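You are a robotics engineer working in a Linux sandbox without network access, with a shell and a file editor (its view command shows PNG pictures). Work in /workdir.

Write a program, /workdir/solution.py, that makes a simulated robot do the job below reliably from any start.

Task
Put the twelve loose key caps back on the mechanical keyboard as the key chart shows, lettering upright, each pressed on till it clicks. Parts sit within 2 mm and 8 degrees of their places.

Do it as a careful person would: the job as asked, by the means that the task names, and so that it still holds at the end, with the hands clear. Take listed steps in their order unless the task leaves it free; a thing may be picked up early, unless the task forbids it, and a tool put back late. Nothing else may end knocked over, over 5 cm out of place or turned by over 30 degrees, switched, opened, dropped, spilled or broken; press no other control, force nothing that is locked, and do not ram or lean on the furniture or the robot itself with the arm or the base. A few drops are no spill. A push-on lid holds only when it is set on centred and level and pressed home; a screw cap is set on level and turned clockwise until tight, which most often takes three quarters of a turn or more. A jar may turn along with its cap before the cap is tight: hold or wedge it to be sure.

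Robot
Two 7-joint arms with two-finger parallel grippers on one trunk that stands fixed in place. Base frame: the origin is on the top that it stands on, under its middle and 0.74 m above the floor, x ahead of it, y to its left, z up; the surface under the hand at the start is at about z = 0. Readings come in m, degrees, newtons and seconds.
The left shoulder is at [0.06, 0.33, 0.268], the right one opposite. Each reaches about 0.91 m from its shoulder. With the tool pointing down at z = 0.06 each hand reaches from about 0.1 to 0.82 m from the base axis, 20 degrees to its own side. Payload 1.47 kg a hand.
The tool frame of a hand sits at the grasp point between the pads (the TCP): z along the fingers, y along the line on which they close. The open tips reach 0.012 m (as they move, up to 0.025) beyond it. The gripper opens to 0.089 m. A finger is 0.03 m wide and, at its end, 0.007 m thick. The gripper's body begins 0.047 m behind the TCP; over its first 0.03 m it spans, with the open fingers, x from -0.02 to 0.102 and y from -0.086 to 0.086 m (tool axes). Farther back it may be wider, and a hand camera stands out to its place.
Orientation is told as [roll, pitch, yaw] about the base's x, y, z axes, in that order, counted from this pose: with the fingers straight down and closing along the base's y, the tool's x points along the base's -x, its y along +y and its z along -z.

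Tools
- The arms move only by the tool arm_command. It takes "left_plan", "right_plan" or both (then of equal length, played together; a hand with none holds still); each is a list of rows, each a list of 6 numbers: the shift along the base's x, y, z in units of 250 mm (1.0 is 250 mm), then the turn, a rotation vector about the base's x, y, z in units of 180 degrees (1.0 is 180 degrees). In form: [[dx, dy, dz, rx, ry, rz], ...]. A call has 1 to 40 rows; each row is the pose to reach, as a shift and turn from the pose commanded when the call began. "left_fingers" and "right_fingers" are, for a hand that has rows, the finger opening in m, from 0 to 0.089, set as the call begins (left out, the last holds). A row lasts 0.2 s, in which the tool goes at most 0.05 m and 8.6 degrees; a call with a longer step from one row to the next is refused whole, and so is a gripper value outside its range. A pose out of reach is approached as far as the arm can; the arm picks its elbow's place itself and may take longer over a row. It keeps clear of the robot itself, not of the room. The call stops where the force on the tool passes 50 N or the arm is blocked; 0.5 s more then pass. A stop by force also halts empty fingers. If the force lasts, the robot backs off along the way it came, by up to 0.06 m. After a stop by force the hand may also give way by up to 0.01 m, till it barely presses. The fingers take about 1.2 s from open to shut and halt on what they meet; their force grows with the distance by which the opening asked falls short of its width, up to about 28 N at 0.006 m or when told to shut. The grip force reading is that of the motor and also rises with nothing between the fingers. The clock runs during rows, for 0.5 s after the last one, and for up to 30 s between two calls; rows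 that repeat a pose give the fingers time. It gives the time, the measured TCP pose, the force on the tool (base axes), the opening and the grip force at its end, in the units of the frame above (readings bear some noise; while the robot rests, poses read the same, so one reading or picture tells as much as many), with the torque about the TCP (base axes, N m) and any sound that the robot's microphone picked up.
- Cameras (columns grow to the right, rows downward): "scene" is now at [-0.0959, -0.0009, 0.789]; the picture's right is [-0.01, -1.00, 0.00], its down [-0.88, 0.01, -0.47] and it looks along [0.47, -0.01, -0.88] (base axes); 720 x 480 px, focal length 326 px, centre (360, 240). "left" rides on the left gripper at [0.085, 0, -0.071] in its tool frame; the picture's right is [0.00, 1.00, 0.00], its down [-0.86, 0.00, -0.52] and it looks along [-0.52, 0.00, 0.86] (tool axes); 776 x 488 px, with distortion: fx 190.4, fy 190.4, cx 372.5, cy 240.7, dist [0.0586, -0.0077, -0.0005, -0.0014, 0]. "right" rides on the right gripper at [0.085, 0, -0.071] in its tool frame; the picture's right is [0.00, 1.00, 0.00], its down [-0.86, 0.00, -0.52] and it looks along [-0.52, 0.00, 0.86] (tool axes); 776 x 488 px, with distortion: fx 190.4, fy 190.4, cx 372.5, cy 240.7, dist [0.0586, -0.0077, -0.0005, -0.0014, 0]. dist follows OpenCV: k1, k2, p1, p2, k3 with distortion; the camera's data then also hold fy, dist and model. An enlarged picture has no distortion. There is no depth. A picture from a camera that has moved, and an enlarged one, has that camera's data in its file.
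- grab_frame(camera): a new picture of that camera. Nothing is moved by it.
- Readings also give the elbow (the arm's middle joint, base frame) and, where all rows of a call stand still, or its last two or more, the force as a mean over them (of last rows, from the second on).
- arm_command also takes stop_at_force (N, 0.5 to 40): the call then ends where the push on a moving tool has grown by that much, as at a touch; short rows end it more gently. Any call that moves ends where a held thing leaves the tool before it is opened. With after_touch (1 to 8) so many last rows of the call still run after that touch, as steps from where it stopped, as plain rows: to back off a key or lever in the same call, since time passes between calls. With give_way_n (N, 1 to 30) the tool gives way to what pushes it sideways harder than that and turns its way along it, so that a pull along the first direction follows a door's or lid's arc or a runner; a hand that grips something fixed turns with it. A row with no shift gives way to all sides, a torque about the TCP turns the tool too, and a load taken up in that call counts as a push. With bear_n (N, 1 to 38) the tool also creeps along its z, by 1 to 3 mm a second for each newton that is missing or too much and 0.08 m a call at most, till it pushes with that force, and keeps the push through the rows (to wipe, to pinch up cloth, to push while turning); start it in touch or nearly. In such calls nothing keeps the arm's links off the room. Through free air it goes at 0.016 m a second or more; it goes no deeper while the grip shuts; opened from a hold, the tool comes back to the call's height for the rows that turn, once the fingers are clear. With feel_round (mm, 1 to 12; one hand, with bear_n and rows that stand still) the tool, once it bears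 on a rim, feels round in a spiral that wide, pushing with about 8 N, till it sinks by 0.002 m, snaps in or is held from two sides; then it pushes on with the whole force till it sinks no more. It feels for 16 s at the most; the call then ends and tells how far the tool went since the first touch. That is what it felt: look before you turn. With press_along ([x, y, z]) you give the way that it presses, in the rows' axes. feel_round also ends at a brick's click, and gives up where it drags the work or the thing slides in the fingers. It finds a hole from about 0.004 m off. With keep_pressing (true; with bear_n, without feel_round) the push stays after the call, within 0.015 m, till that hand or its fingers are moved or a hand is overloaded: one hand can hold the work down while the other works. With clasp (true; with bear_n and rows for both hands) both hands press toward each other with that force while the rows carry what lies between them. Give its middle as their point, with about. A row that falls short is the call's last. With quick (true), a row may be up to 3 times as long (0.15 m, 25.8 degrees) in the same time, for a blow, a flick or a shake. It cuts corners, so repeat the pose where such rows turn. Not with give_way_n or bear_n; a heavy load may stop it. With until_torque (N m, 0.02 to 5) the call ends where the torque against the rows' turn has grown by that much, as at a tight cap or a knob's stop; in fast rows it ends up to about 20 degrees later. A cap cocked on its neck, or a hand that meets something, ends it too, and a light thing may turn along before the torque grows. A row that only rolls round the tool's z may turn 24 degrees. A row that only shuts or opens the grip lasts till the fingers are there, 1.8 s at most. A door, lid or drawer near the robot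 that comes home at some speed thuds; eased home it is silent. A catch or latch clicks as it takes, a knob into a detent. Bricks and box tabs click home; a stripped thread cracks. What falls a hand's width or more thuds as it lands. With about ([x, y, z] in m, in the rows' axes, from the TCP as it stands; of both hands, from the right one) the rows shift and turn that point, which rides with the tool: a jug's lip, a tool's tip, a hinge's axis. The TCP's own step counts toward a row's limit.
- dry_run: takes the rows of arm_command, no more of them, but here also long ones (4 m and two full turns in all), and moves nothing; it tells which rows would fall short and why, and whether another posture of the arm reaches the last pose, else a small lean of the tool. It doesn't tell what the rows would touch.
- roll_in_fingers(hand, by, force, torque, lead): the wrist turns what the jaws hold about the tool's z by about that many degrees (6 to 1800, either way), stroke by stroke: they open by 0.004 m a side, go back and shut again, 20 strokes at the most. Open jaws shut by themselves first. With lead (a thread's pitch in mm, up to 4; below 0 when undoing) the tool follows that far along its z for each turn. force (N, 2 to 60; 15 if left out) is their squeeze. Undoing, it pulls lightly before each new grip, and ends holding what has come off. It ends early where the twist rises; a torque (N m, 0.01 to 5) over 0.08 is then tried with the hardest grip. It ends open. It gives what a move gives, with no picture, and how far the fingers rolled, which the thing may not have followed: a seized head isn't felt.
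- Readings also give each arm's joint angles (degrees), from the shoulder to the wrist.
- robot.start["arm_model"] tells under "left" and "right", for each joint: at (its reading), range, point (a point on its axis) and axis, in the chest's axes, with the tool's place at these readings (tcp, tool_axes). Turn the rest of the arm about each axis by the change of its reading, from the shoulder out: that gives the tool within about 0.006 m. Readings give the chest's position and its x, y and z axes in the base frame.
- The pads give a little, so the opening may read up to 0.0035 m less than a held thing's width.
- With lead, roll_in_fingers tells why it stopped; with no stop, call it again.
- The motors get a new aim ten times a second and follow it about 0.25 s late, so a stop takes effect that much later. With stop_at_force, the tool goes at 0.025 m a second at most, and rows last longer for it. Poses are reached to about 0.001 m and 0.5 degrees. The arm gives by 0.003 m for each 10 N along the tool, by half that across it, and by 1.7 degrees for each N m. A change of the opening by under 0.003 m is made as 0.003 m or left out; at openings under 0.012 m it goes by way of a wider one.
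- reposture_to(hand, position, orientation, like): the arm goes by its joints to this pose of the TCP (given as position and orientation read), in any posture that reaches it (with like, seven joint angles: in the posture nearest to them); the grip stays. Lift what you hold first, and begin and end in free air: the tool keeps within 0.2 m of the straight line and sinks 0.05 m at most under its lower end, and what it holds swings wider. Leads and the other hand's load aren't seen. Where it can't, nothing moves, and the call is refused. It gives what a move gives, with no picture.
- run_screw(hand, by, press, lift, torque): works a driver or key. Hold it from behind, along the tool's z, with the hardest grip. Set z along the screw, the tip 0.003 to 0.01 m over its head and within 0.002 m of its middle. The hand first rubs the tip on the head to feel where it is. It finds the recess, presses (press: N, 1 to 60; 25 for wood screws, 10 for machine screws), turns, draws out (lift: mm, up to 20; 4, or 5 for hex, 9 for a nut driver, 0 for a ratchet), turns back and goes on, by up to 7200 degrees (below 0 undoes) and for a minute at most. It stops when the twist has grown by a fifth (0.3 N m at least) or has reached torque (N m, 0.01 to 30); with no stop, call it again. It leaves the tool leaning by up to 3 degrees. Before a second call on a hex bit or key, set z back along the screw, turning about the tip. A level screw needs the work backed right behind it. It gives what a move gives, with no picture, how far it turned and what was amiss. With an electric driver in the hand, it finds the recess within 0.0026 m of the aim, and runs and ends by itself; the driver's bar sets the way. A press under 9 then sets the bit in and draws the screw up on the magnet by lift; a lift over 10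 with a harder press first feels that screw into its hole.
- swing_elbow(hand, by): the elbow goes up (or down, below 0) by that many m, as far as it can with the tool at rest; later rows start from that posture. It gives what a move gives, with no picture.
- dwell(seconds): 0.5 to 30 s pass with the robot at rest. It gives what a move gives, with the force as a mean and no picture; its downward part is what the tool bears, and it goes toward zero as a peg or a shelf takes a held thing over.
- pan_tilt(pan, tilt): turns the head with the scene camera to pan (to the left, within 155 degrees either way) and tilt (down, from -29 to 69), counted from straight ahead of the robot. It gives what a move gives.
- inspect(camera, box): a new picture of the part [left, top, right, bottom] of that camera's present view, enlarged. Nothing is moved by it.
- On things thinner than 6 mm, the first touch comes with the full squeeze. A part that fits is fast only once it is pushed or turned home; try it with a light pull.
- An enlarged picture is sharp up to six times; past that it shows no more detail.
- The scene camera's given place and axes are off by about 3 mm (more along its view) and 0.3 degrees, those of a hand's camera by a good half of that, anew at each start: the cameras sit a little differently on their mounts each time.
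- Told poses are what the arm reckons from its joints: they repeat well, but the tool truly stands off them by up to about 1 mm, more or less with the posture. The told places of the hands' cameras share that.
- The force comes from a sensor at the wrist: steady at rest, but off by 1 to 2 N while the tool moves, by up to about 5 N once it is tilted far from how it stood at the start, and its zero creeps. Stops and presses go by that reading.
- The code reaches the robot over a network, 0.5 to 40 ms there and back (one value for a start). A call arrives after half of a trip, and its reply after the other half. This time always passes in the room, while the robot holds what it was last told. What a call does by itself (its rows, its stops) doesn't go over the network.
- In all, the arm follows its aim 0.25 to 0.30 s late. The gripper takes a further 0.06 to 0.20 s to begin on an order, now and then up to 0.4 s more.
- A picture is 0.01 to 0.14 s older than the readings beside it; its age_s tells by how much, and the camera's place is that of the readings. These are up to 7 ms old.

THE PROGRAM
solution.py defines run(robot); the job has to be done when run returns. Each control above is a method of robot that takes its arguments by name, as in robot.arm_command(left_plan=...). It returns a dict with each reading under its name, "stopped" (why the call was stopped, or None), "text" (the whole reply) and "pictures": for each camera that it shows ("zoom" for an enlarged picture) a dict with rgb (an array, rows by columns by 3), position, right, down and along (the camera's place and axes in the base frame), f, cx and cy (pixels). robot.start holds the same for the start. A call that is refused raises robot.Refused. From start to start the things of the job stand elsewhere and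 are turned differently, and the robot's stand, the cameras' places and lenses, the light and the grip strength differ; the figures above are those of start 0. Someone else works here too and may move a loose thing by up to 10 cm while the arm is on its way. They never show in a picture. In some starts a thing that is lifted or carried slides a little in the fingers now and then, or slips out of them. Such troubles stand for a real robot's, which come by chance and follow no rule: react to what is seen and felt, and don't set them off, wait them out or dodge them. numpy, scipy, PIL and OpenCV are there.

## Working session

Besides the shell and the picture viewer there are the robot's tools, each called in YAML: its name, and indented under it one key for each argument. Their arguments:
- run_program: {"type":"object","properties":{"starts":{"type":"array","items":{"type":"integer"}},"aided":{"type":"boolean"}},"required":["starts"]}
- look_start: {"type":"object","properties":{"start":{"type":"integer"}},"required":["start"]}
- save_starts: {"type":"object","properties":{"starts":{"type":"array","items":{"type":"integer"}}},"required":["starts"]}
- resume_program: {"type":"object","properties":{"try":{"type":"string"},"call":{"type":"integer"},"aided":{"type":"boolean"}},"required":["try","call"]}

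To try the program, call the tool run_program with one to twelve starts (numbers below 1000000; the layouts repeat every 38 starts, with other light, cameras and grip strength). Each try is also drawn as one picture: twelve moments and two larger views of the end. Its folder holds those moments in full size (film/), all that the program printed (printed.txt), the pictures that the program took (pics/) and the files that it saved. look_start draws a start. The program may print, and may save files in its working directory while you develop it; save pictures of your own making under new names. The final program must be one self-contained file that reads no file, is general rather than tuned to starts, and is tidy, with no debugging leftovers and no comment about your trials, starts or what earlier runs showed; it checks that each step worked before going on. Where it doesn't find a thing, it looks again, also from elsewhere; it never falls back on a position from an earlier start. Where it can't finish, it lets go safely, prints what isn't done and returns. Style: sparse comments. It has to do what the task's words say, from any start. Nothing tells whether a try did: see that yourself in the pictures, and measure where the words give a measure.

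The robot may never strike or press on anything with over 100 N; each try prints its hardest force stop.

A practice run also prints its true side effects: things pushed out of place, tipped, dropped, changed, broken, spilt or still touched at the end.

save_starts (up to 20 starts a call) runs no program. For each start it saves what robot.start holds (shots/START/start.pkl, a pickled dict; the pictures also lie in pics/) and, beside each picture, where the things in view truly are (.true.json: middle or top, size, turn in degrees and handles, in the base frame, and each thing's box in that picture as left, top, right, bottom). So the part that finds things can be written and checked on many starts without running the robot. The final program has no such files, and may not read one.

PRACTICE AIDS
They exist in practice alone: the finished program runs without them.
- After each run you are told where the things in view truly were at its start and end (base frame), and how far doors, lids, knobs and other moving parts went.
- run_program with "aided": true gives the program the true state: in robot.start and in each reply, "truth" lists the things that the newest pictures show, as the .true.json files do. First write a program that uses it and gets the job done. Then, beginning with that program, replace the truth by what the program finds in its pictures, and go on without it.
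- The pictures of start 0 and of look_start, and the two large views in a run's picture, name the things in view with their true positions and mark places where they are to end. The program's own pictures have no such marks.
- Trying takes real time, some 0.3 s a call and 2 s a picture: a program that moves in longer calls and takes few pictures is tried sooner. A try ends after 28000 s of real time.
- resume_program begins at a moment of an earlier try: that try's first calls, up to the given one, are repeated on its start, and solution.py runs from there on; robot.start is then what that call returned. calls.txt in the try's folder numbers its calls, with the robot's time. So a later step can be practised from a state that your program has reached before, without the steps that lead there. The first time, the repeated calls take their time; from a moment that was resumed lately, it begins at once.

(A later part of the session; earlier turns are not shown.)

```bash
cd /workdir; cat src/p1_geom* src/p2_arm*
```

```text
"""Puts the twelve loose F-row key caps back on the keyboard."""
import functools
import itertools
from collections import Counter
from dataclasses import dataclass

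import cv2
import numpy as np
from scipy import ndimage
from scipy.optimize import least_squares
from scipy.spatial.transform import Rotation

HANDS = ("left", "right")
UP = np.array([0.0, 0.0, 1.0])
TOOL_DOWN = np.diag([-1.0, 1.0, -1.0])
TIP = 0.025  # fingertips beyond the TCP at a cap's width
PAD = 0.03

# Cap axes: x along the lettering, y toward its top, z up, origin in the middle of the rim.
NUMBERS = range(1, 13)
CAP_WIDTH, CAP_HEIGHT = 0.0181, 0.0116
UPRIGHT, ON_SIDE, INVERTED = 0, 101, 180  # the tilts at which a cap rests
GRIP_HEIGHT = 0.0055  # fingertips above the rim

# Keyboard axes: x along the rows, y toward the F row, origin under its middle.
PITCH = 0.01905
CASE = np.array([0.362, 0.144, 0.019])
KEY_TOP, SEAT_Z, SLIDER_Z = 0.036, 0.0242, 0.025
ROW_Y = 0.0541
SLOT_X = (np.array([2.5, 3.5, 4.5, 5.5, 7, 8, 9, 10, 11.5, 12.5, 13.5, 14.5]) - 9.125) * PITCH
CHART = np.array([0.42, 0.143, 0.179])


class Trouble(Exception):
    """A step did not work out."""


def turn(axis, degrees):
    return Rotation.from_euler(axis, degrees, degrees=True).as_matrix()


def rotvec(R):
    return Rotation.from_matrix(R).as_rotvec(degrees=True)


def angle(R):
    return np.degrees(np.arccos(np.clip((np.trace(R, axis1=-2, axis2=-1) - 1) / 2, -1, 1)))


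def wrap(degrees):
    return (degrees + 180) % 360 - 180


def norm(v):
    return np.linalg.norm(v, axis=-1)


@dataclass(eq=False)
class Pose:
    p: np.ndarray
    R: np.ndarray

    @staticmethod
    def flat(x, y, yaw, z=0.0):
        return Pose(np.array([x, y, z], float), turn("z", yaw))

    def __mul__(self, other):
        return Pose(self.p + self.R @ other.p, self.R @ other.R)

    def inverse(self):
        return Pose(-self.R.T @ self.p, self.R.T)

    def world(self, points):
        return np.asarray(points) @ self.R.T + self.p

    def local(self, points):
        return (np.asarray(points) - self.p) @ self.R

    def shifted(self, by):
        return Pose(self.p + by, self.R)

    @property
    def yaw(self):
        return np.degrees(np.arctan2(self.R[1, 0], self.R[0, 0]))


def box_distance(points, low, high):
    d = np.maximum(np.asarray(low) - points, points - np.asarray(high))
    return norm(np.maximum(d, 0)) + np.minimum(d.max(-1), 0)


def capsule_distance(points, a, b, radius):
    """Distances (..., points, capsules) from points to the capsules' skins."""
    d = b - a
    length2 = np.maximum((d * d).sum(-1), 1e-9)[..., None, :]
    along = points @ np.swapaxes(d, -1, -2) - (a * d).sum(-1)[..., None, :]
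    t = np.clip(along / length2, 0, 1)
    far2 = (points ** 2).sum(-1)[..., None] - 2 * points @ np.swapaxes(a, -1, -2) + (a * a).sum(-1)[..., None, :]
    return np.sqrt(np.maximum(far2 + t * (t * length2 - 2 * along), 0)) - radius


# ---------------------------------------------------------------- the robot's body

# Capsules (link, end, end, radius), from the shoulder, with the arm stretched upward.
ARM_SHAPE = [
    (0, (0, 0, -0.25), (0, 0, -0.06), 0.047),
    (0, (0, 0, -0.285), (0, 0, -0.285), 0.068),
    (0, (-0.085, -0.015, -0.243), (-0.085, 0.015, -0.243), 0.014),
    (0, (-0.06, -0.015, -0.243), (-0.06, 0.015, -0.243), 0.016),
    (1, (0, -0.012, 0), (0, 0.03, 0), 0.05),
    (2, (0, 0.092, -0.008), (0, 0.092, 0.115), 0.042),
    (2, (0, 0.06, 0.115), (0, 0, 0.115), 0.046),
    (2, (0, 0, 0.115), (0, 0, 0.19), 0.044),
    (3, (0, 0, 0.19), (0.03, 0.03, 0.285), 0.042),
    (3, (0.0525, 0.025, 0.293), (0.0525, -0.04, 0.293), 0.046),
    (4, (0.0525, -0.082, 0.293), (-0.025, -0.082, 0.355), 0.038),
    (4, (-0.025, -0.06, 0.355), (-0.025, 0, 0.355), 0.042),
    (4, (-0.025, 0, 0.355), (-0.025, 0, 0.48), 0.042),
    (5, (-0.025, 0, 0.48), (-0.025, -0.01, 0.52), 0.04),
    (5, (-0.025, -0.035, 0.53), (-0.025, -0.052, 0.635), 0.031),
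    (6, (-0.025, 0.008, 0.635), (-0.102, 0.008, 0.635), 0.043),
    (6, (-0.04, 0, 0.65), (-0.101, 0, 0.69), 0.036),
    (6, (-0.101, 0, 0.64), (-0.101, 0, 0.715), 0.038),
]
MAST_SHAPE = [
    ((0, 0, 0), (0, 0, 0.01), 0.055),
    ((0, 0, 0.04), (0, 0, 0.07), 0.04),
    ((-0.08, -0.013, 0.098), (0.06, -0.013, 0.098), 0.016),
    ((-0.08, 0.013, 0.098), (0.06, 0.013, 0.098), 0.016),
    ((-0.005, 0, 0.11), (-0.135, 0, 0.76), 0.022),
]
HEAD_SHAPE = [((-0.13, -0.04, 0.81), (-0.13, 0.04, 0.81), 0.07)]
# The arm's controller keeps the hands this far from the arms' feet and from the mast.
KEEP_OUT = [((0, 0, 0.035), (0, 0, 0.045), 0.055)] + [
    zone for y in (-0.33, 0.33)
    for zone in (((0.033, y, 0.063), (0.075, y, 0.063), 0.072), ((0.07, y, 0.1), (0.07, y, 0.21), 0.058))]
BEHIND = 0.45  # how far behind the robot an arm may swing
EFFORT = np.array([1.2, 1.2, 1, 1, 0.8, 0.8, 0.35])  # cost of a degree in each joint


def gripper_shape(width):
    """Capsules (end, end, radius) in the tool's axes."""
    half = width / 2
    tip = TIP - 0.055 + np.sqrt(0.055 ** 2 - (half - 0.009) ** 2)
    shape = [
        ((0.005, -0.028, -0.07), (0.005, 0.028, -0.07), 0.025),
        ((0.002, -0.022, -0.098), (0.002, 0.022, -0.098), 0.03),
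        ((0, -0.012, -0.127), (0, 0.012, -0.127), 0.036),
        ((-0.011, -0.04, -0.055), (-0.011, 0.04, -0.055), 0.01),
        ((0.021, -0.04, -0.055), (0.021, 0.04, -0.055), 0.01),
        ((0, -0.045, -0.165), (0, -0.045, -0.165), 0.012),
        ((0.092, 0, -0.082), (0.092, 0, -0.082), 0.022),
        ((0.04, 0, -0.12), (0.075, 0, -0.098), 0.009),
    ]
    for s in (-1, 1):
        knuckle = (0, s * (0.05 + 0.33 * width), -0.045)
        for x, y, z, r in ((0.0125, 0.0035, 0.0035, 0.0035), (0.01, 0.007, 0.018, 0.007),
                           (0.01, 0.007, 0.031, 0.007), (0.008, 0.009, 0.046, 0.01)):
            shape.append(((-x, s * (half + y), tip - z), (x, s * (half + y), tip - z), r))
        shape += [((0, s * (half + 0.02), tip - 0.052), knuckle, 0.007),
                  (knuckle, (0, s * 0.05, -0.066), 0.007),
                  ((-0.045, s * 0.007, -0.091), (-0.045, s * 0.007, -0.107), 0.014)]
    return shape


def stack(shape):
    return [np.array(column, float) for column in zip(*shape)]


def balls_along(a, b, radius):
    """Fills capsules with balls; gives their middles and the capsule of each."""
    counts = np.ceil(norm(b - a) / np.maximum(radius, 0.009)).astype(int) + 1
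    return (np.concatenate([np.linspace(*ends) for ends in zip(a, b, counts)]),
            np.repeat(np.arange(len(a)), counts))


class Arm:
    """Kinematics and shape of one arm; joint angles are in degrees, one row per posture."""

    def __init__(self, model, chest):
        points, axes = np.array(model["point"], float), np.array(model["axis"], float)
        axes /= norm(axes)[:, None]
        tool = Pose(np.array(model["tcp"], float), np.array(model["tool_axes"], float).T)
        for j, at in enumerate(model["at"]):
            R = Rotation.from_rotvec(-at * axes[j], degrees=True).as_matrix()
            back = Pose(points[j] - R @ points[j], R)
            points[j + 1:], axes[j + 1:], tool = back.world(points[j + 1:]), axes[j + 1:] @ R.T, back * tool
        self.points, self.axes = points + chest, axes
        self.tool0 = Pose(tool.p + chest, Rotation.from_matrix(tool.R).as_matrix())
        self.shoulder = self.points[0]
        self.skew = np.array([np.cross(np.eye(3), axis) for axis in axes])
        self.sign = np.where(axes[:, 2] < -0.5, -1.0, 1.0)
        self.low, self.high = np.array(model["range"], float).T
        self.shapes = {}

    def links(self, q):
        q = np.radians(np.atleast_2d(q))[:, :, None, None]
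        steps = np.eye(3) + np.sin(q) * self.skew + (1 - np.cos(q)) * (self.skew @ self.skew)
        R, t = np.empty((len(q), 8, 3, 3)), np.zeros((len(q), 8, 3))
        R[:, 0] = np.eye(3)
        for j in range(7):
            R[:, j + 1] = R[:, j] @ steps[:, j]
            t[:, j + 1] = t[:, j] + (R[:, j] - R[:, j + 1]) @ self.points[j]
        return R, t

    def tools(self, q):
        R, t = self.links(q)
        return R[:, 7] @ self.tool0.p + t[:, 7], R[:, 7] @ self.tool0.R

    def tool(self, q):
        p, R = self.tools(q)
        return Pose(p[0], R[0])

    def solve(self, p, R, q, steps=16, limited=True):
        """Damped least squares from the postures q; gives the results and which of them are there."""
        q = np.array(np.atleast_2d(q), float)
        leeway = np.where(limited, -2, [180, -2] * 3 + [180])
        low, high = self.low - leeway, self.high + leeway
        for _ in range(steps):
            turns, t = self.links(q)
            at, axes_now = turns[:, 7] @ self.tool0.p + t[:, 7], turns[:, 7] @ self.tool0.R
            error = np.hstack([p - at, 0.15 * np.cross(axes_now, R, axis=-2).sum(-1)])
            axes = (turns[:, :7] @ self.axes[..., None])[..., 0]
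            pivots = (turns[:, :7] @ self.points[..., None])[..., 0] + t[:, :7]
            J = np.concatenate([np.cross(axes, at[:, None] - pivots), 0.3 * axes], 2)
            J[(q <= low) | (q >= high)] *= 0.05
            step = np.degrees(J @ np.linalg.solve(J.swapaxes(1, 2) @ J + 1e-4 * np.eye(6), error[..., None]))[..., 0]
            step *= 25 / np.maximum(np.abs(step).max(1, keepdims=True), 25)
            q = np.clip(q + step, low, high)
        return q, (norm(error) < 5e-4) & (angle(axes_now.swapaxes(1, 2) @ R) < 1)

    def postures(self, poses, swivels, wrists):
        """Postures for these tool poses, with the index of the pose that each reaches."""
        index, swivel, wrist = np.array(list(itertools.product(range(len(poses)), swivels, wrists))).T
        p, R = np.array([x.p for x in poses])[index], np.array([x.R for x in poses])[index]
        reach = p - 0.25 * R[:, :, 2] - self.shoulder
        radius = norm(reach[:, :2])
        q = np.zeros((len(p), 7))
        q[:, 0] = wrap(np.degrees(np.arctan2(reach[:, 1], reach[:, 0])) - swivel)
        q[:, 1] = np.interp(radius, [0.2, 0.5, 0.75], [-25, 20, 60])
        q[:, 2] = swivel
        q[:, 3] = np.interp(radius, [0.2, 0.5, 0.75], [175, 120, 50])
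        rest = self.links(q * self.sign)[0][:, 4].swapaxes(1, 2) @ R @ self.tool0.R.T
        q[:, 4] = np.degrees(np.arctan2(wrist * rest[:, 1, 2], wrist * rest[:, 0, 2]))
        q[:, 5] = wrist * np.degrees(np.arccos(np.clip(rest[:, 2, 2], -1, 1)))
        q[:, 6] = np.degrees(np.arctan2(wrist * rest[:, 2, 1], -wrist * rest[:, 2, 0]))
        q = self.solve(p, R, q * self.sign, 6, limited=False)[0]
        q[:, ::2] = wrap(q[:, ::2])
        q, there = self.solve(p, R, np.clip(q, self.low + 3, self.high - 3), 10)
        return q[there], index[there]

    def legs(self, start, goal):
        """Splits a joint move until the tool keeps near a straight line in each part."""
        path = self.tools(np.linspace(start, goal, 11))[0]
        sag = min(path[0, 2], path[-1, 2]) - path[:, 2].min()
        if norm(path - np.linspace(path[0], path[-1], 11)).max() < 0.12 and sag < 0.03:
            return [goal]
        return self.legs(start, (start + goal) / 2) + self.legs((start + goal) / 2, goal)

    def shape(self, width):
        key = round(width, 3)
        if key not in self.shapes:
            link, a, b, radius = stack(ARM_SHAPE)
            hand_a, hand_b, hand_radius = stack(gripper_shape(key))
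            link = np.r_[link, [7] * len(hand_a)].astype(int)
            a = np.r_[a + self.shoulder, self.tool0.world(hand_a)]
            b = np.r_[b + self.shoulder, self.tool0.world(hand_b)]
            radius = np.r_[radius, hand_radius]
            self.shapes[key] = link, a, b, radius, *balls_along(a, b, radius)
        return self.shapes[key]

    @staticmethod
    def carry(frames, link, points):
        R, t = frames
        return np.concatenate([points[link == j] @ R[:, j].swapaxes(1, 2) + t[:, j, None] for j in range(8)], 1)

    def capsules(self, q, width):
        link, a, b, radius, _, _ = self.shape(width)
        frames = self.links(q)
        return self.carry(frames, link, a), self.carry(frames, link, b), radius, link

    def balls(self, q, width):
        link, _, _, radius, middles, owner = self.shape(width)
        return self.carry(self.links(q), link[owner], middles), radius[owner], link[owner]


class Room:
    """What stands on and round the desk."""

    CELL = 0.005
    CORNER = np.array([-0.25, -1.15])
    GRID = (230, 460)
    CLUTTER_HEIGHT = 0.32

    def __init__(self):
        self.desk = self.keyboard = self.chart = self.clutter = None

    def cells(self):
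        i, j = np.indices(self.GRID)
        return np.dstack([i * self.CELL + self.CORNER[0], j * self.CELL + self.CORNER[1], np.zeros(self.GRID)])

    def index(self, points):
        ij = np.rint((points[..., :2] - self.CORNER) / self.CELL).astype(int)
        return np.clip(ij[..., 0], 0, self.GRID[0] - 1), np.clip(ij[..., 1], 0, self.GRID[1] - 1)

    def to_keyboard(self, points):
        local = self.keyboard.local(points)
        half = CASE / 2
        return np.minimum(box_distance(local, [-half[0], -half[1], -1], [half[0], half[1], CASE[2]]),
                          box_distance(local, [-0.174, -0.064, 0], [0.174, 0.064, KEY_TOP]))

    def to_chart(self, points):
        x, y, z = np.moveaxis(np.abs(self.chart.local(points)), -1, 0)
        half, height = CHART[1] / 2, CHART[2]
        face = (y * height + (z - height) * half) / np.hypot(half, height)
        d = np.stack([x - CHART[0] / 2, np.maximum(face, z - height)], -1)
        return norm(np.maximum(d, 0)) + np.minimum(d.max(-1), 0)

    def to_things(self, points):
        d = np.full(points.shape[:-1], 1.0)
        if self.keyboard is not None:
            d = np.minimum(d, self.to_keyboard(points))
        if self.chart is not None:
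            d = np.minimum(d, self.to_chart(points) - 0.003)
        return d

    def to_walls(self, points):
        (_, right), (back, left) = self.desk
        return np.minimum(back - points[..., 0], np.minimum(points[..., 1] - right, left - points[..., 1]))

    def on_desk(self, points, margin=0.012):
        inside = (self.to_walls(points) > margin) & (points[..., 0] > self.desk[0, 0] + margin)
        return inside & (self.to_clutter(points) > margin)

    def to_clutter(self, points):
        if self.clutter is None:
            return np.full(points.shape[:-1], 1.0)
        return np.hypot(self.clutter[self.index(points)], np.maximum(points[..., 2] - self.CLUTTER_HEIGHT, 0))


class Space:
    """Clearances of one arm's postures from the room and from the rest of the robot."""

    def __init__(self, arm, room, width, others, caps=(), laden=False, barred=()):
        self.arm, self.room, self.width, self.laden = arm, room, width, laden
        self.caps, self.barred = np.reshape(caps, (-1, 3)), np.reshape(barred, (-1, 7))
        a, b, radius, link = arm.capsules(np.zeros(7), width)
        self.fixed = [np.r_[own[link == 0], rest] for own, rest in zip((a[0], b[0], radius), others)]

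    def from_room(self, middles, radius, link):
        """Room left by the balls; the fingers may come closer to things than the arm may."""
        finger = radius < 0.0075
        spare = np.where(link < 7, 0.015, np.where(finger, 0.0, 0.003))
        d = np.minimum(self.room.to_things(middles) - spare, self.room.to_walls(middles) - 0.005)
        d = np.minimum(d, np.where(link > 2, self.room.to_clutter(middles) - 0.005, 1))
        d = np.minimum(d, middles[..., 2] + np.where(finger, 0.008, -spare))
        d = np.minimum(d, middles[..., 0] + BEHIND)
        low = middles[..., 2] - radius < 0.05
        if len(self.caps) and low.any():
            d[low] = np.minimum(d[low], norm(middles[low][:, None] - self.caps).min(1) - 0.012)
        return (d - radius).min(-1)

    def from_body(self, middles, radius, moving=True):
        d = capsule_distance(middles, *self.fixed).min(2) - np.where(radius < 0.0075, 0.002, 0.01)
        if moving:
            d = np.minimum(d, capsule_distance(middles, *stack(KEEP_OUT)).min(2))
        return (d - radius).min(1)

    def gripper(self, poses):
        """The least clearance of the bare gripper at these poses, while its fingers shut."""
        least = np.full(len(poses), np.inf)
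        for width in np.arange(self.width, CAP_WIDTH, -0.018):
            a, b, radius = stack(gripper_shape(width) + [((0, 0, -0.16), (0, 0, -0.24), 0.038)])
            middles, owner = balls_along(a, b, radius)
            middles, radius = np.array([pose.world(middles) for pose in poses]), radius[owner]
            least = np.min([least, self.from_room(middles, radius, np.full(len(radius), 7)),
                            self.from_body(middles, radius, width == self.width)], 0)
        return least

    def clearances(self, q):
        """Clearances of these postures: from the room, of the gripper from the body, of the arm from the robot."""
        middles, radius, link = self.arm.balls(q, self.width)
        room = self.from_room(middles[:, link > 1], radius[link > 1], link[link > 1])
        if self.laden:
            p, R = self.arm.tools(q)
            room = np.minimum(room, self.from_room((p + TIP * R[:, :, 2])[:, None], np.array([0.011]), np.array([7])))
        wrist, upper = (link == 5) | (link == 6), (link > 1) & (link < 5)
        others = [column[4:] for column in self.fixed]
        arm = np.minimum(self.from_body(middles[:, wrist], radius[wrist]),
                         (capsule_distance(middles[:, upper], *others).min(2) - radius[upper]).min(1) - 0.01)
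        a, b, thick, part = self.arm.capsules(q, self.width)
        for moving, met in ((link > 4, (part == 1) | (part == 2)), (link == 7, (part == 3) | (part == 4))):
            d = capsule_distance(middles[:, moving], a[:, met], b[:, met], thick[met]).min(2)
            arm = np.minimum(arm, (d - radius[moving]).min(1) - 0.012)
        return np.array([room, self.from_body(middles[:, link == 7], radius[link == 7]), arm])

    def route(self, start, goal):
        """Postures that lead from start to goal in straight, clear joint moves."""
        wanted, ends = 0.018, np.array([start, goal])
        tight = np.minimum(self.clearances(ends) - 0.002, wanted)
        end_tools = self.arm.tools(ends)[0]

        def clear(q):
            off = norm(self.arm.tools(q)[0][:, None] - end_tools) + 0.001 * np.abs(q[:, None] - ends).max(2)
            needed = np.minimum((tight[:, None] + 0.1 * np.maximum(off - 0.02, 0)).min(2), wanted)
            return (self.clearances(q) >= needed).all(0)

        def advance(a, b):
            """How far the straight move from a to b is clear."""
            line = np.linspace(a, b, int(np.ceil(np.abs(b - a) @ [.4, .4, .25, .25, .1, .1, .1] / 1.2)) + 2)
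            for i in range(1, len(line), 12):
                blocked = ~clear(line[i:i + 12])
                if blocked.any():
                    return line[max(i + blocked.argmax() - 2, 0)]
            return b

        path = self.explore(start, goal, advance)
        return path and shorten(path, lambda a, b: advance(a, b) is b)[1:]

    def explore(self, start, goal, advance):
        """Grows a tree of clear moves from each end till the two meet."""
        rng, trees = np.random.default_rng(), ([[start]], [[goal]])

        def grow(tree, target):
            branch = tree[effort(np.array([branch[-1] for branch in tree]), target).argmin()]
            tip = advance(branch[-1], target)
            if tip is target or effort(tip, branch[-1]) > 2:
                tree.append(branch + [tip])
                return tree[-1]
            return None

        target = start
        for count in range(1200):
            first, second = trees[::(-1) ** count]
            if (branch := grow(first, target)) and (other := grow(second, branch[-1])) and other[-1] is branch[-1]:
                return (branch + other[-2::-1])[::(-1) ** count]
            near = second[rng.integers(len(second))][-1] if rng.random() < 0.5 else start + rng.random() * (goal - start)
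            target = self.stray(near, min(10 + count / 4, 50), rng)
        return None

    def stray(self, q, scatter, rng):
        """A posture near q, more likely a higher one."""
        if rng.random() < 0.5:
            q = q + rng.normal(0, scatter, 7) - [0, scatter / 2, 0, scatter / 2, 0, 0, 0]
        else:
            tool = self.arm.tool(q)
            away = rng.normal(0, scatter / 500, 3) + (UP - rng.random() * tool.R[:, 2]) * rng.uniform(0, scatter / 100)
            q = self.arm.solve(tool.p + away, tool.R, q, 6)[0][0]
        return np.clip(q, self.arm.low + 4, self.arm.high - 4)


def effort(a, b):
    return norm((a - b) * EFFORT)


def shorten(path, joined):
    """Cuts corners off a path, where that saves more than a stop costs."""
    rng = np.random.default_rng(0)

    def length(points):
        return (effort(np.array(points[1:]), points[:-1]) + 25).sum()

    for _ in range(80 * (len(path) > 2)):
        cuts = np.sort(rng.uniform(-0.5, len(path) - 0.5, 2).clip(0, len(path) - 1))
        cuts = np.where(rng.random(2) < 0.5, np.rint(cuts), cuts)
        a, b = (np.array([np.interp(cut, range(len(path)), joint) for joint in np.transpose(path)]) for cut in cuts)
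        shorter = path[:int(np.ceil(cuts[0]))] + [a, b] + path[int(cuts[1]) + 1:]
        if length(shorter) < length(path) - 1 and joined(a, b):
            path = shorter
    return path
```

```bash
cd /workdir; cat src/p3_rig* src/p7_plan*
```

```text
# ---------------------------------------------------------------- the robot's controls

class View:
    """A picture together with its camera."""

    def __init__(self, picture):
        self.rgb = np.ascontiguousarray(picture["rgb"], np.uint8)
        R = Rotation.from_matrix(np.c_[picture["right"], picture["down"], picture["along"]]).as_matrix()
        self.eye = Pose(np.array(picture["position"], float), R)
        self.focal = np.array([picture["f"], picture.get("fy", picture["f"])])
        self.centre = np.array([picture["cx"], picture["cy"]]) - 0.5
        self.lens = picture.get("dist", np.zeros(5))
        self.size = np.array(self.rgb.shape[1::-1])

    def project(self, points):
        local = self.eye.local(points)
        x, y = np.moveaxis(local[..., :2] / np.maximum(local[..., 2:], 1e-4), -1, 0)
        k1, k2, p1, p2, _ = self.lens
        r2 = np.minimum(x * x + y * y, 5.5)
        bend = 1 + k1 * r2 + k2 * r2 * r2
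        bent = np.stack([x * (bend + 2 * p1 * y) + p2 * (r2 + 2 * x * x),
                         y * (bend + 2 * p2 * x) + p1 * (r2 + 2 * y * y)], -1)
        return np.where(local[..., 2:] > 1e-3, bent * self.focal + self.centre, -1e4)

    def shows(self, points, border=2):
        pixels = self.project(points)
        return ((pixels >= border) & (pixels <= self.size - 1 - border)).all(-1)

    def sample(self, points, image=None):
        """The picture's values at a grid of points."""
        pixels = np.clip(self.project(points), -1e4, 1e4).astype(np.float32)
        return cv2.remap(self.rgb if image is None else image, pixels[..., 0], pixels[..., 1], cv2.INTER_LINEAR,
                         borderMode=cv2.BORDER_REPLICATE)

    def gray(self):
        return self.rgb.mean(2, dtype=np.float32)

    def shade(self, points):
        pixels = np.moveaxis(self.project(points)[..., ::-1], -1, 0)
        return ndimage.map_coordinates(self.gray, pixels, float, order=1, mode="nearest")

    def grain(self, points):
        """The width of a pixel at these points."""
        return self.eye.local(points)[..., 2] / self.focal[0]

    def rays(self, pixels):
        """Directions of these pixels of an enlarged picture."""
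        flat = (np.asarray(pixels) - self.centre) / self.focal
        return np.concatenate([flat, np.ones_like(flat[..., :1])], -1) @ self.eye.R.T

    def on_level(self, pixels, z):
        rays = self.rays(pixels)
        return self.eye.p + rays * (z - self.eye.p[2]) / np.minimum(rays[..., 2:], -1e-6)


class Rig:
    """The robot's controls, in terms of poses."""

    def __init__(self, robot):
        self.robot, self.state = robot, robot.start
        chest = np.array(robot.start["chest position"])
        self.arms = {hand: Arm(robot.start["arm_model"][hand], chest) for hand in HANDS}
        self.aim = {hand: self.pose(hand) for hand in HANDS}
        self.plain = {name: View(picture) for name, picture in robot.start["pictures"].items()}
        self.mounts = {hand: self.pose(hand).inverse() * self.plain[hand].eye for hand in HANDS}

    def pose(self, hand):
        R = Rotation.from_euler("xyz", self.state[hand + "_orientation"], degrees=True).as_matrix()
        return Pose(np.array(self.state[hand + "_position"], float), R @ TOOL_DOWN)

    def joints(self, hand):
        return np.array(self.state[hand + "_joint angles"], float)

    def width(self, hand):
        return self.state[hand + "_width"]

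    def force(self, hand):
        return np.array(self.state[hand + "_force"], float)

    def body(self, hand):
        """Capsules of everything on the robot but this hand's arm."""
        other = HANDS[hand == "left"]
        a, b, radius, _ = self.arms[other].capsules(self.joints(other), self.width(other))
        return [np.r_[x, y] for x, y in zip((a[0], b[0], radius), stack(MAST_SHAPE + HEAD_SHAPE))]

    def balls(self):
        """The whole robot as balls: middles and radii."""
        a, b, radius = stack(MAST_SHAPE)
        middles, owner = balls_along(a, b, radius)
        parts = [(middles, radius[owner])]
        for hand in HANDS:
            middles, radius, _ = self.arms[hand].balls(self.joints(hand), self.width(hand))
            parts.append((middles[0], radius))
        return [np.concatenate(column) for column in zip(*parts)]

    def move(self, hand, goal, step=0.03, rest=0, fingers=None, **options):
        """Moves the tool in a straight line; tells why it stopped short, if it did."""
        aim = self.aim[hand]
        shift, swing = goal.p - aim.p, rotvec(goal.R @ aim.R.T)
        count = int(np.clip(np.ceil(max(norm(shift) / step, norm(swing) / 7)), 1, 40 - rest))
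        rows = np.minimum(np.arange(1, count + rest + 1) / count, 1)[:, None] * np.r_[shift / 0.25, swing / 180]
        if fingers is not None:
            options[hand + "_fingers"] = fingers
        self.state = self.robot.arm_command(**{hand + "_plan": rows.tolist()}, **options)
        stopped, missed = self.state["stopped"], norm(self.pose(hand).p - goal.p)
        if not stopped and missed > (0.002 if "out of reach" in self.state["text"] else 0.015):
            stopped = f"the {hand} hand falls short"
        self.aim[hand] = self.pose(hand) if stopped else goal
        return stopped

    def reaches(self, hand, goal):
        aim = self.aim[hand]
        row = np.r_[(goal.p - aim.p) / 0.25, rotvec(goal.R @ aim.R.T) / 180]
        return "would fall short" not in self.robot.dry_run(**{hand + "_plan": [row.tolist()]})["text"]

    def shift(self, hand, by, **options):
        return self.move(hand, self.aim[hand].shifted(by), **options)

    def grip(self, hand, width):
        self.move(hand, self.aim[hand], rest=2 + int(abs(width - self.width(hand)) / 0.013), fingers=width)

    def settle(self, hand, goal, within=0.0002):
        """Takes out what is left of the tool's error after a move."""
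        for _ in range(3):
            now, aim = self.pose(hand), self.aim[hand]
            if norm(goal.p - now.p) < within and angle(goal.R @ now.R.T) < 0.6:
                break
            corrected = Pose(aim.p + goal.p - now.p, goal.R @ now.R.T @ aim.R)
            if norm(corrected.p - goal.p) > 0.004:
                return f"the {hand} hand does not get there"
            if stopped := self.move(hand, corrected, rest=1):
                return stopped
        return None

    def reposture(self, hand, q, goal=None, splits=3):
        """Moves the arm by its joints, in halves where the whole move is refused."""
        goal = goal or self.arms[hand].tool(q)
        orientation = Rotation.from_matrix(goal.R @ TOOL_DOWN).as_euler("xyz", degrees=True)
        try:
            self.state = self.robot.reposture_to(hand=hand, position=goal.p.tolist(),
                                                 orientation=orientation.tolist(), like=q.tolist())
        except self.robot.Refused:
            if not splits:
                return f"the {hand} arm finds no way"
            return (self.reposture(hand, (self.joints(hand) + q) / 2, None, splits - 1)
                    or self.reposture(hand, q, goal, splits - 1))
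        self.aim[hand] = self.pose(hand) if self.state["stopped"] else goal
        return self.state["stopped"]

    def turn_head(self, pan, tilt):
        self.state = self.robot.pan_tilt(pan=float(pan), tilt=float(tilt))
        self.plain["scene"] = self.look("scene")

    def camera(self, name):
        """The plain view's camera as it stands now."""
        if name in HANDS:
            self.plain[name].eye = self.pose(name) * self.mounts[name]
        return self.plain[name]

    def placed(self, name, view):
        if name in HANDS:
            view.eye.p = self.pose(name).world(self.mounts[name].p)
        return view

    def look(self, name):
        return self.placed(name, View(self.robot.grab_frame(camera=name)["pictures"][name]))

    def look_at(self, name, points):
        """An enlarged picture that holds these points."""
        camera = self.camera(name)
        pixels = camera.project(np.reshape(points, (-1, 3)))
        low, high = pixels.min(0), pixels.max(0)
        half = camera.size / 2 * np.clip(((high - low + 8) / camera.size).max(), 1 / 6, 1)
        middle = np.clip((low + high) / 2, half, camera.size - half)
        box = np.rint(np.r_[middle - half, middle + half]).astype(int).tolist()
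        return self.placed(name, View(self.robot.inspect(camera=name, box=box)["pictures"]["zoom"]))


# ---------------------------------------------------------------- planning

OPEN, RELEASE = 0.03, 0.024
STAND_OFF = 0.04
PARK = np.array([0, -20, 0, 75, 0, 125, 0.0])


@dataclass(eq=False)
class Cap:
    pose: Pose  # on the desk, z up; a cap on its side has its top toward x
    number: int = None
    score: float = 0.0
    tilt: float = UPRIGHT


@dataclass(eq=False)
class Hold:
    hand: str
    number: int
    pose: Pose  # as the cap is to be set down, in the tool's axes
    tilt: float = UPRIGHT


@dataclass(frozen=True)
class Grip:
    """How the tool stands on a cap: turned to a side, leaning about the closing line, off square, off centre."""
    side: float
    lean: float = 0
    skew: float = 0
    offset: float = 0
    opening: float = OPEN
    flips: bool = False

    def tool(self):
        R = turn("z", self.side + self.skew) @ TOOL_DOWN @ turn("y", self.lean)
        if self.flips:
            return Pose(UP * (0.0012 + PAD / 2 * abs(R[2, 0])) - TIP * R[:, 2], R)
        if not self.lean:
            return Pose(np.array([self.offset, 0, GRIP_HEIGHT + TIP]), R)
        corner = np.array([-PAD / 2 * np.sign(R[2, 0]), 0, TIP])
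        outward = R @ (corner * [1, 0, 0]) * [1, 1, 0]
        along, low = (np.interp(abs(self.lean), [10, 25, 45], values) for values in ([0.014, 0.008, 0.004],
                                                                                    [0.003, 0.002, 0.002]))
        return Pose(outward / norm(outward) * (along + self.offset) + UP * low - R @ corner, R)

    @property
    def cost(self):
        return 3 * abs(self.lean) + 4 * abs(self.skew) + 5000 * (self.opening - OPEN) + 30000 * abs(self.offset)


SIDES = (0, 90, 180, 270)
LEANS = (0, -12, 12, -24, 24, -34, 34, 44, 54, 62)
OTHER_GRIPS = [
    [Grip(side) for side in SIDES],
    [Grip(side, lean, skew, opening=0.034) for side in SIDES for lean in LEANS for skew in (0, -15, 15, -30, 30)],
    [Grip(side, lean, skew, offset, opening) for side in SIDES for lean in (-24, -34, 44, 54, 62)
     for skew in (0, -15, 15, -30, 30, 45) for offset in (0, 0.003) for opening in (0.034, 0.05, 0.065, 0.08)],
]
# Gripped with one of these and let go with the other, a cap is rolled by a quarter turn.
FLIPS = {48: Grip(0, -34, flips=True), -34: Grip(180, 48, flips=True)}


def flip_grips(tilt):
    turns = SIDES if tilt == INVERTED else (0,)
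    return [Grip((side + 180 * (lean < 0)) % 360, lean, flips=True) for side in turns for lean in FLIPS]


@dataclass(eq=False)
class Visit:
    """A way to bring a hand to one of several poses: by a posture that stands off it."""
    hand: str
    index: int
    goal: Pose
    above: Pose
    q: np.ndarray
    cost: float


def standing_off(pose):
    return pose.shifted(-STAND_OFF * pose.R[:, 2])


def visits(hand, space, poses, aboves=None, thorough=False):
    """The clear postures for going to these poses in a straight line from those above them."""
    arm, aboves = space.arm, aboves or [standing_off(pose) for pose in poses]
    open_ones = np.flatnonzero(space.gripper(poses) > 0.001)
    if not len(open_ones):
        return []
    swivels, wrists = ((0, -25, 25, -50, 50, -75, 75, -105, 105), (1, -1)) if thorough else ((0, -30, 30), (1,))
    q, index = arm.postures([poses[i] for i in open_ones], swivels, wrists)
    index = open_ones[index]
    if not len(q):
        return []
    high, there = arm.solve(np.array([aboves[i].p for i in index]), np.array([aboves[i].R for i in index]), q, 8)
    travel = np.minimum(np.minimum(q, high) - arm.low, arm.high - np.maximum(q, high)).min(1)
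    clearances = np.minimum(space.clearances(q), space.clearances(high))
    cost = [4000, 9000, 6000] @ np.maximum([[0.012], [0.012], [0.033]] - clearances, 0)
    cost += 8 * np.maximum(15 - travel, 0) + 10 * np.maximum(np.abs(q - high).max(1) - 15, 0)
    cost += 3 * np.maximum(20 - np.abs(q[:, 5]), 0) + 2 * np.maximum(np.abs(q[:, [0, 2, 4]]) - 100, 0).sum(1)
    cost += 300 * (np.abs(high[:, None] - space.barred).max(2) < 20).sum(1)
    good = there & (clearances > 0.001).all(0) & (travel > 3)
    return [Visit(hand, index[i], poses[index[i]], aboves[index[i]], high[i], cost[i]) for i in np.flatnonzero(good)]
```

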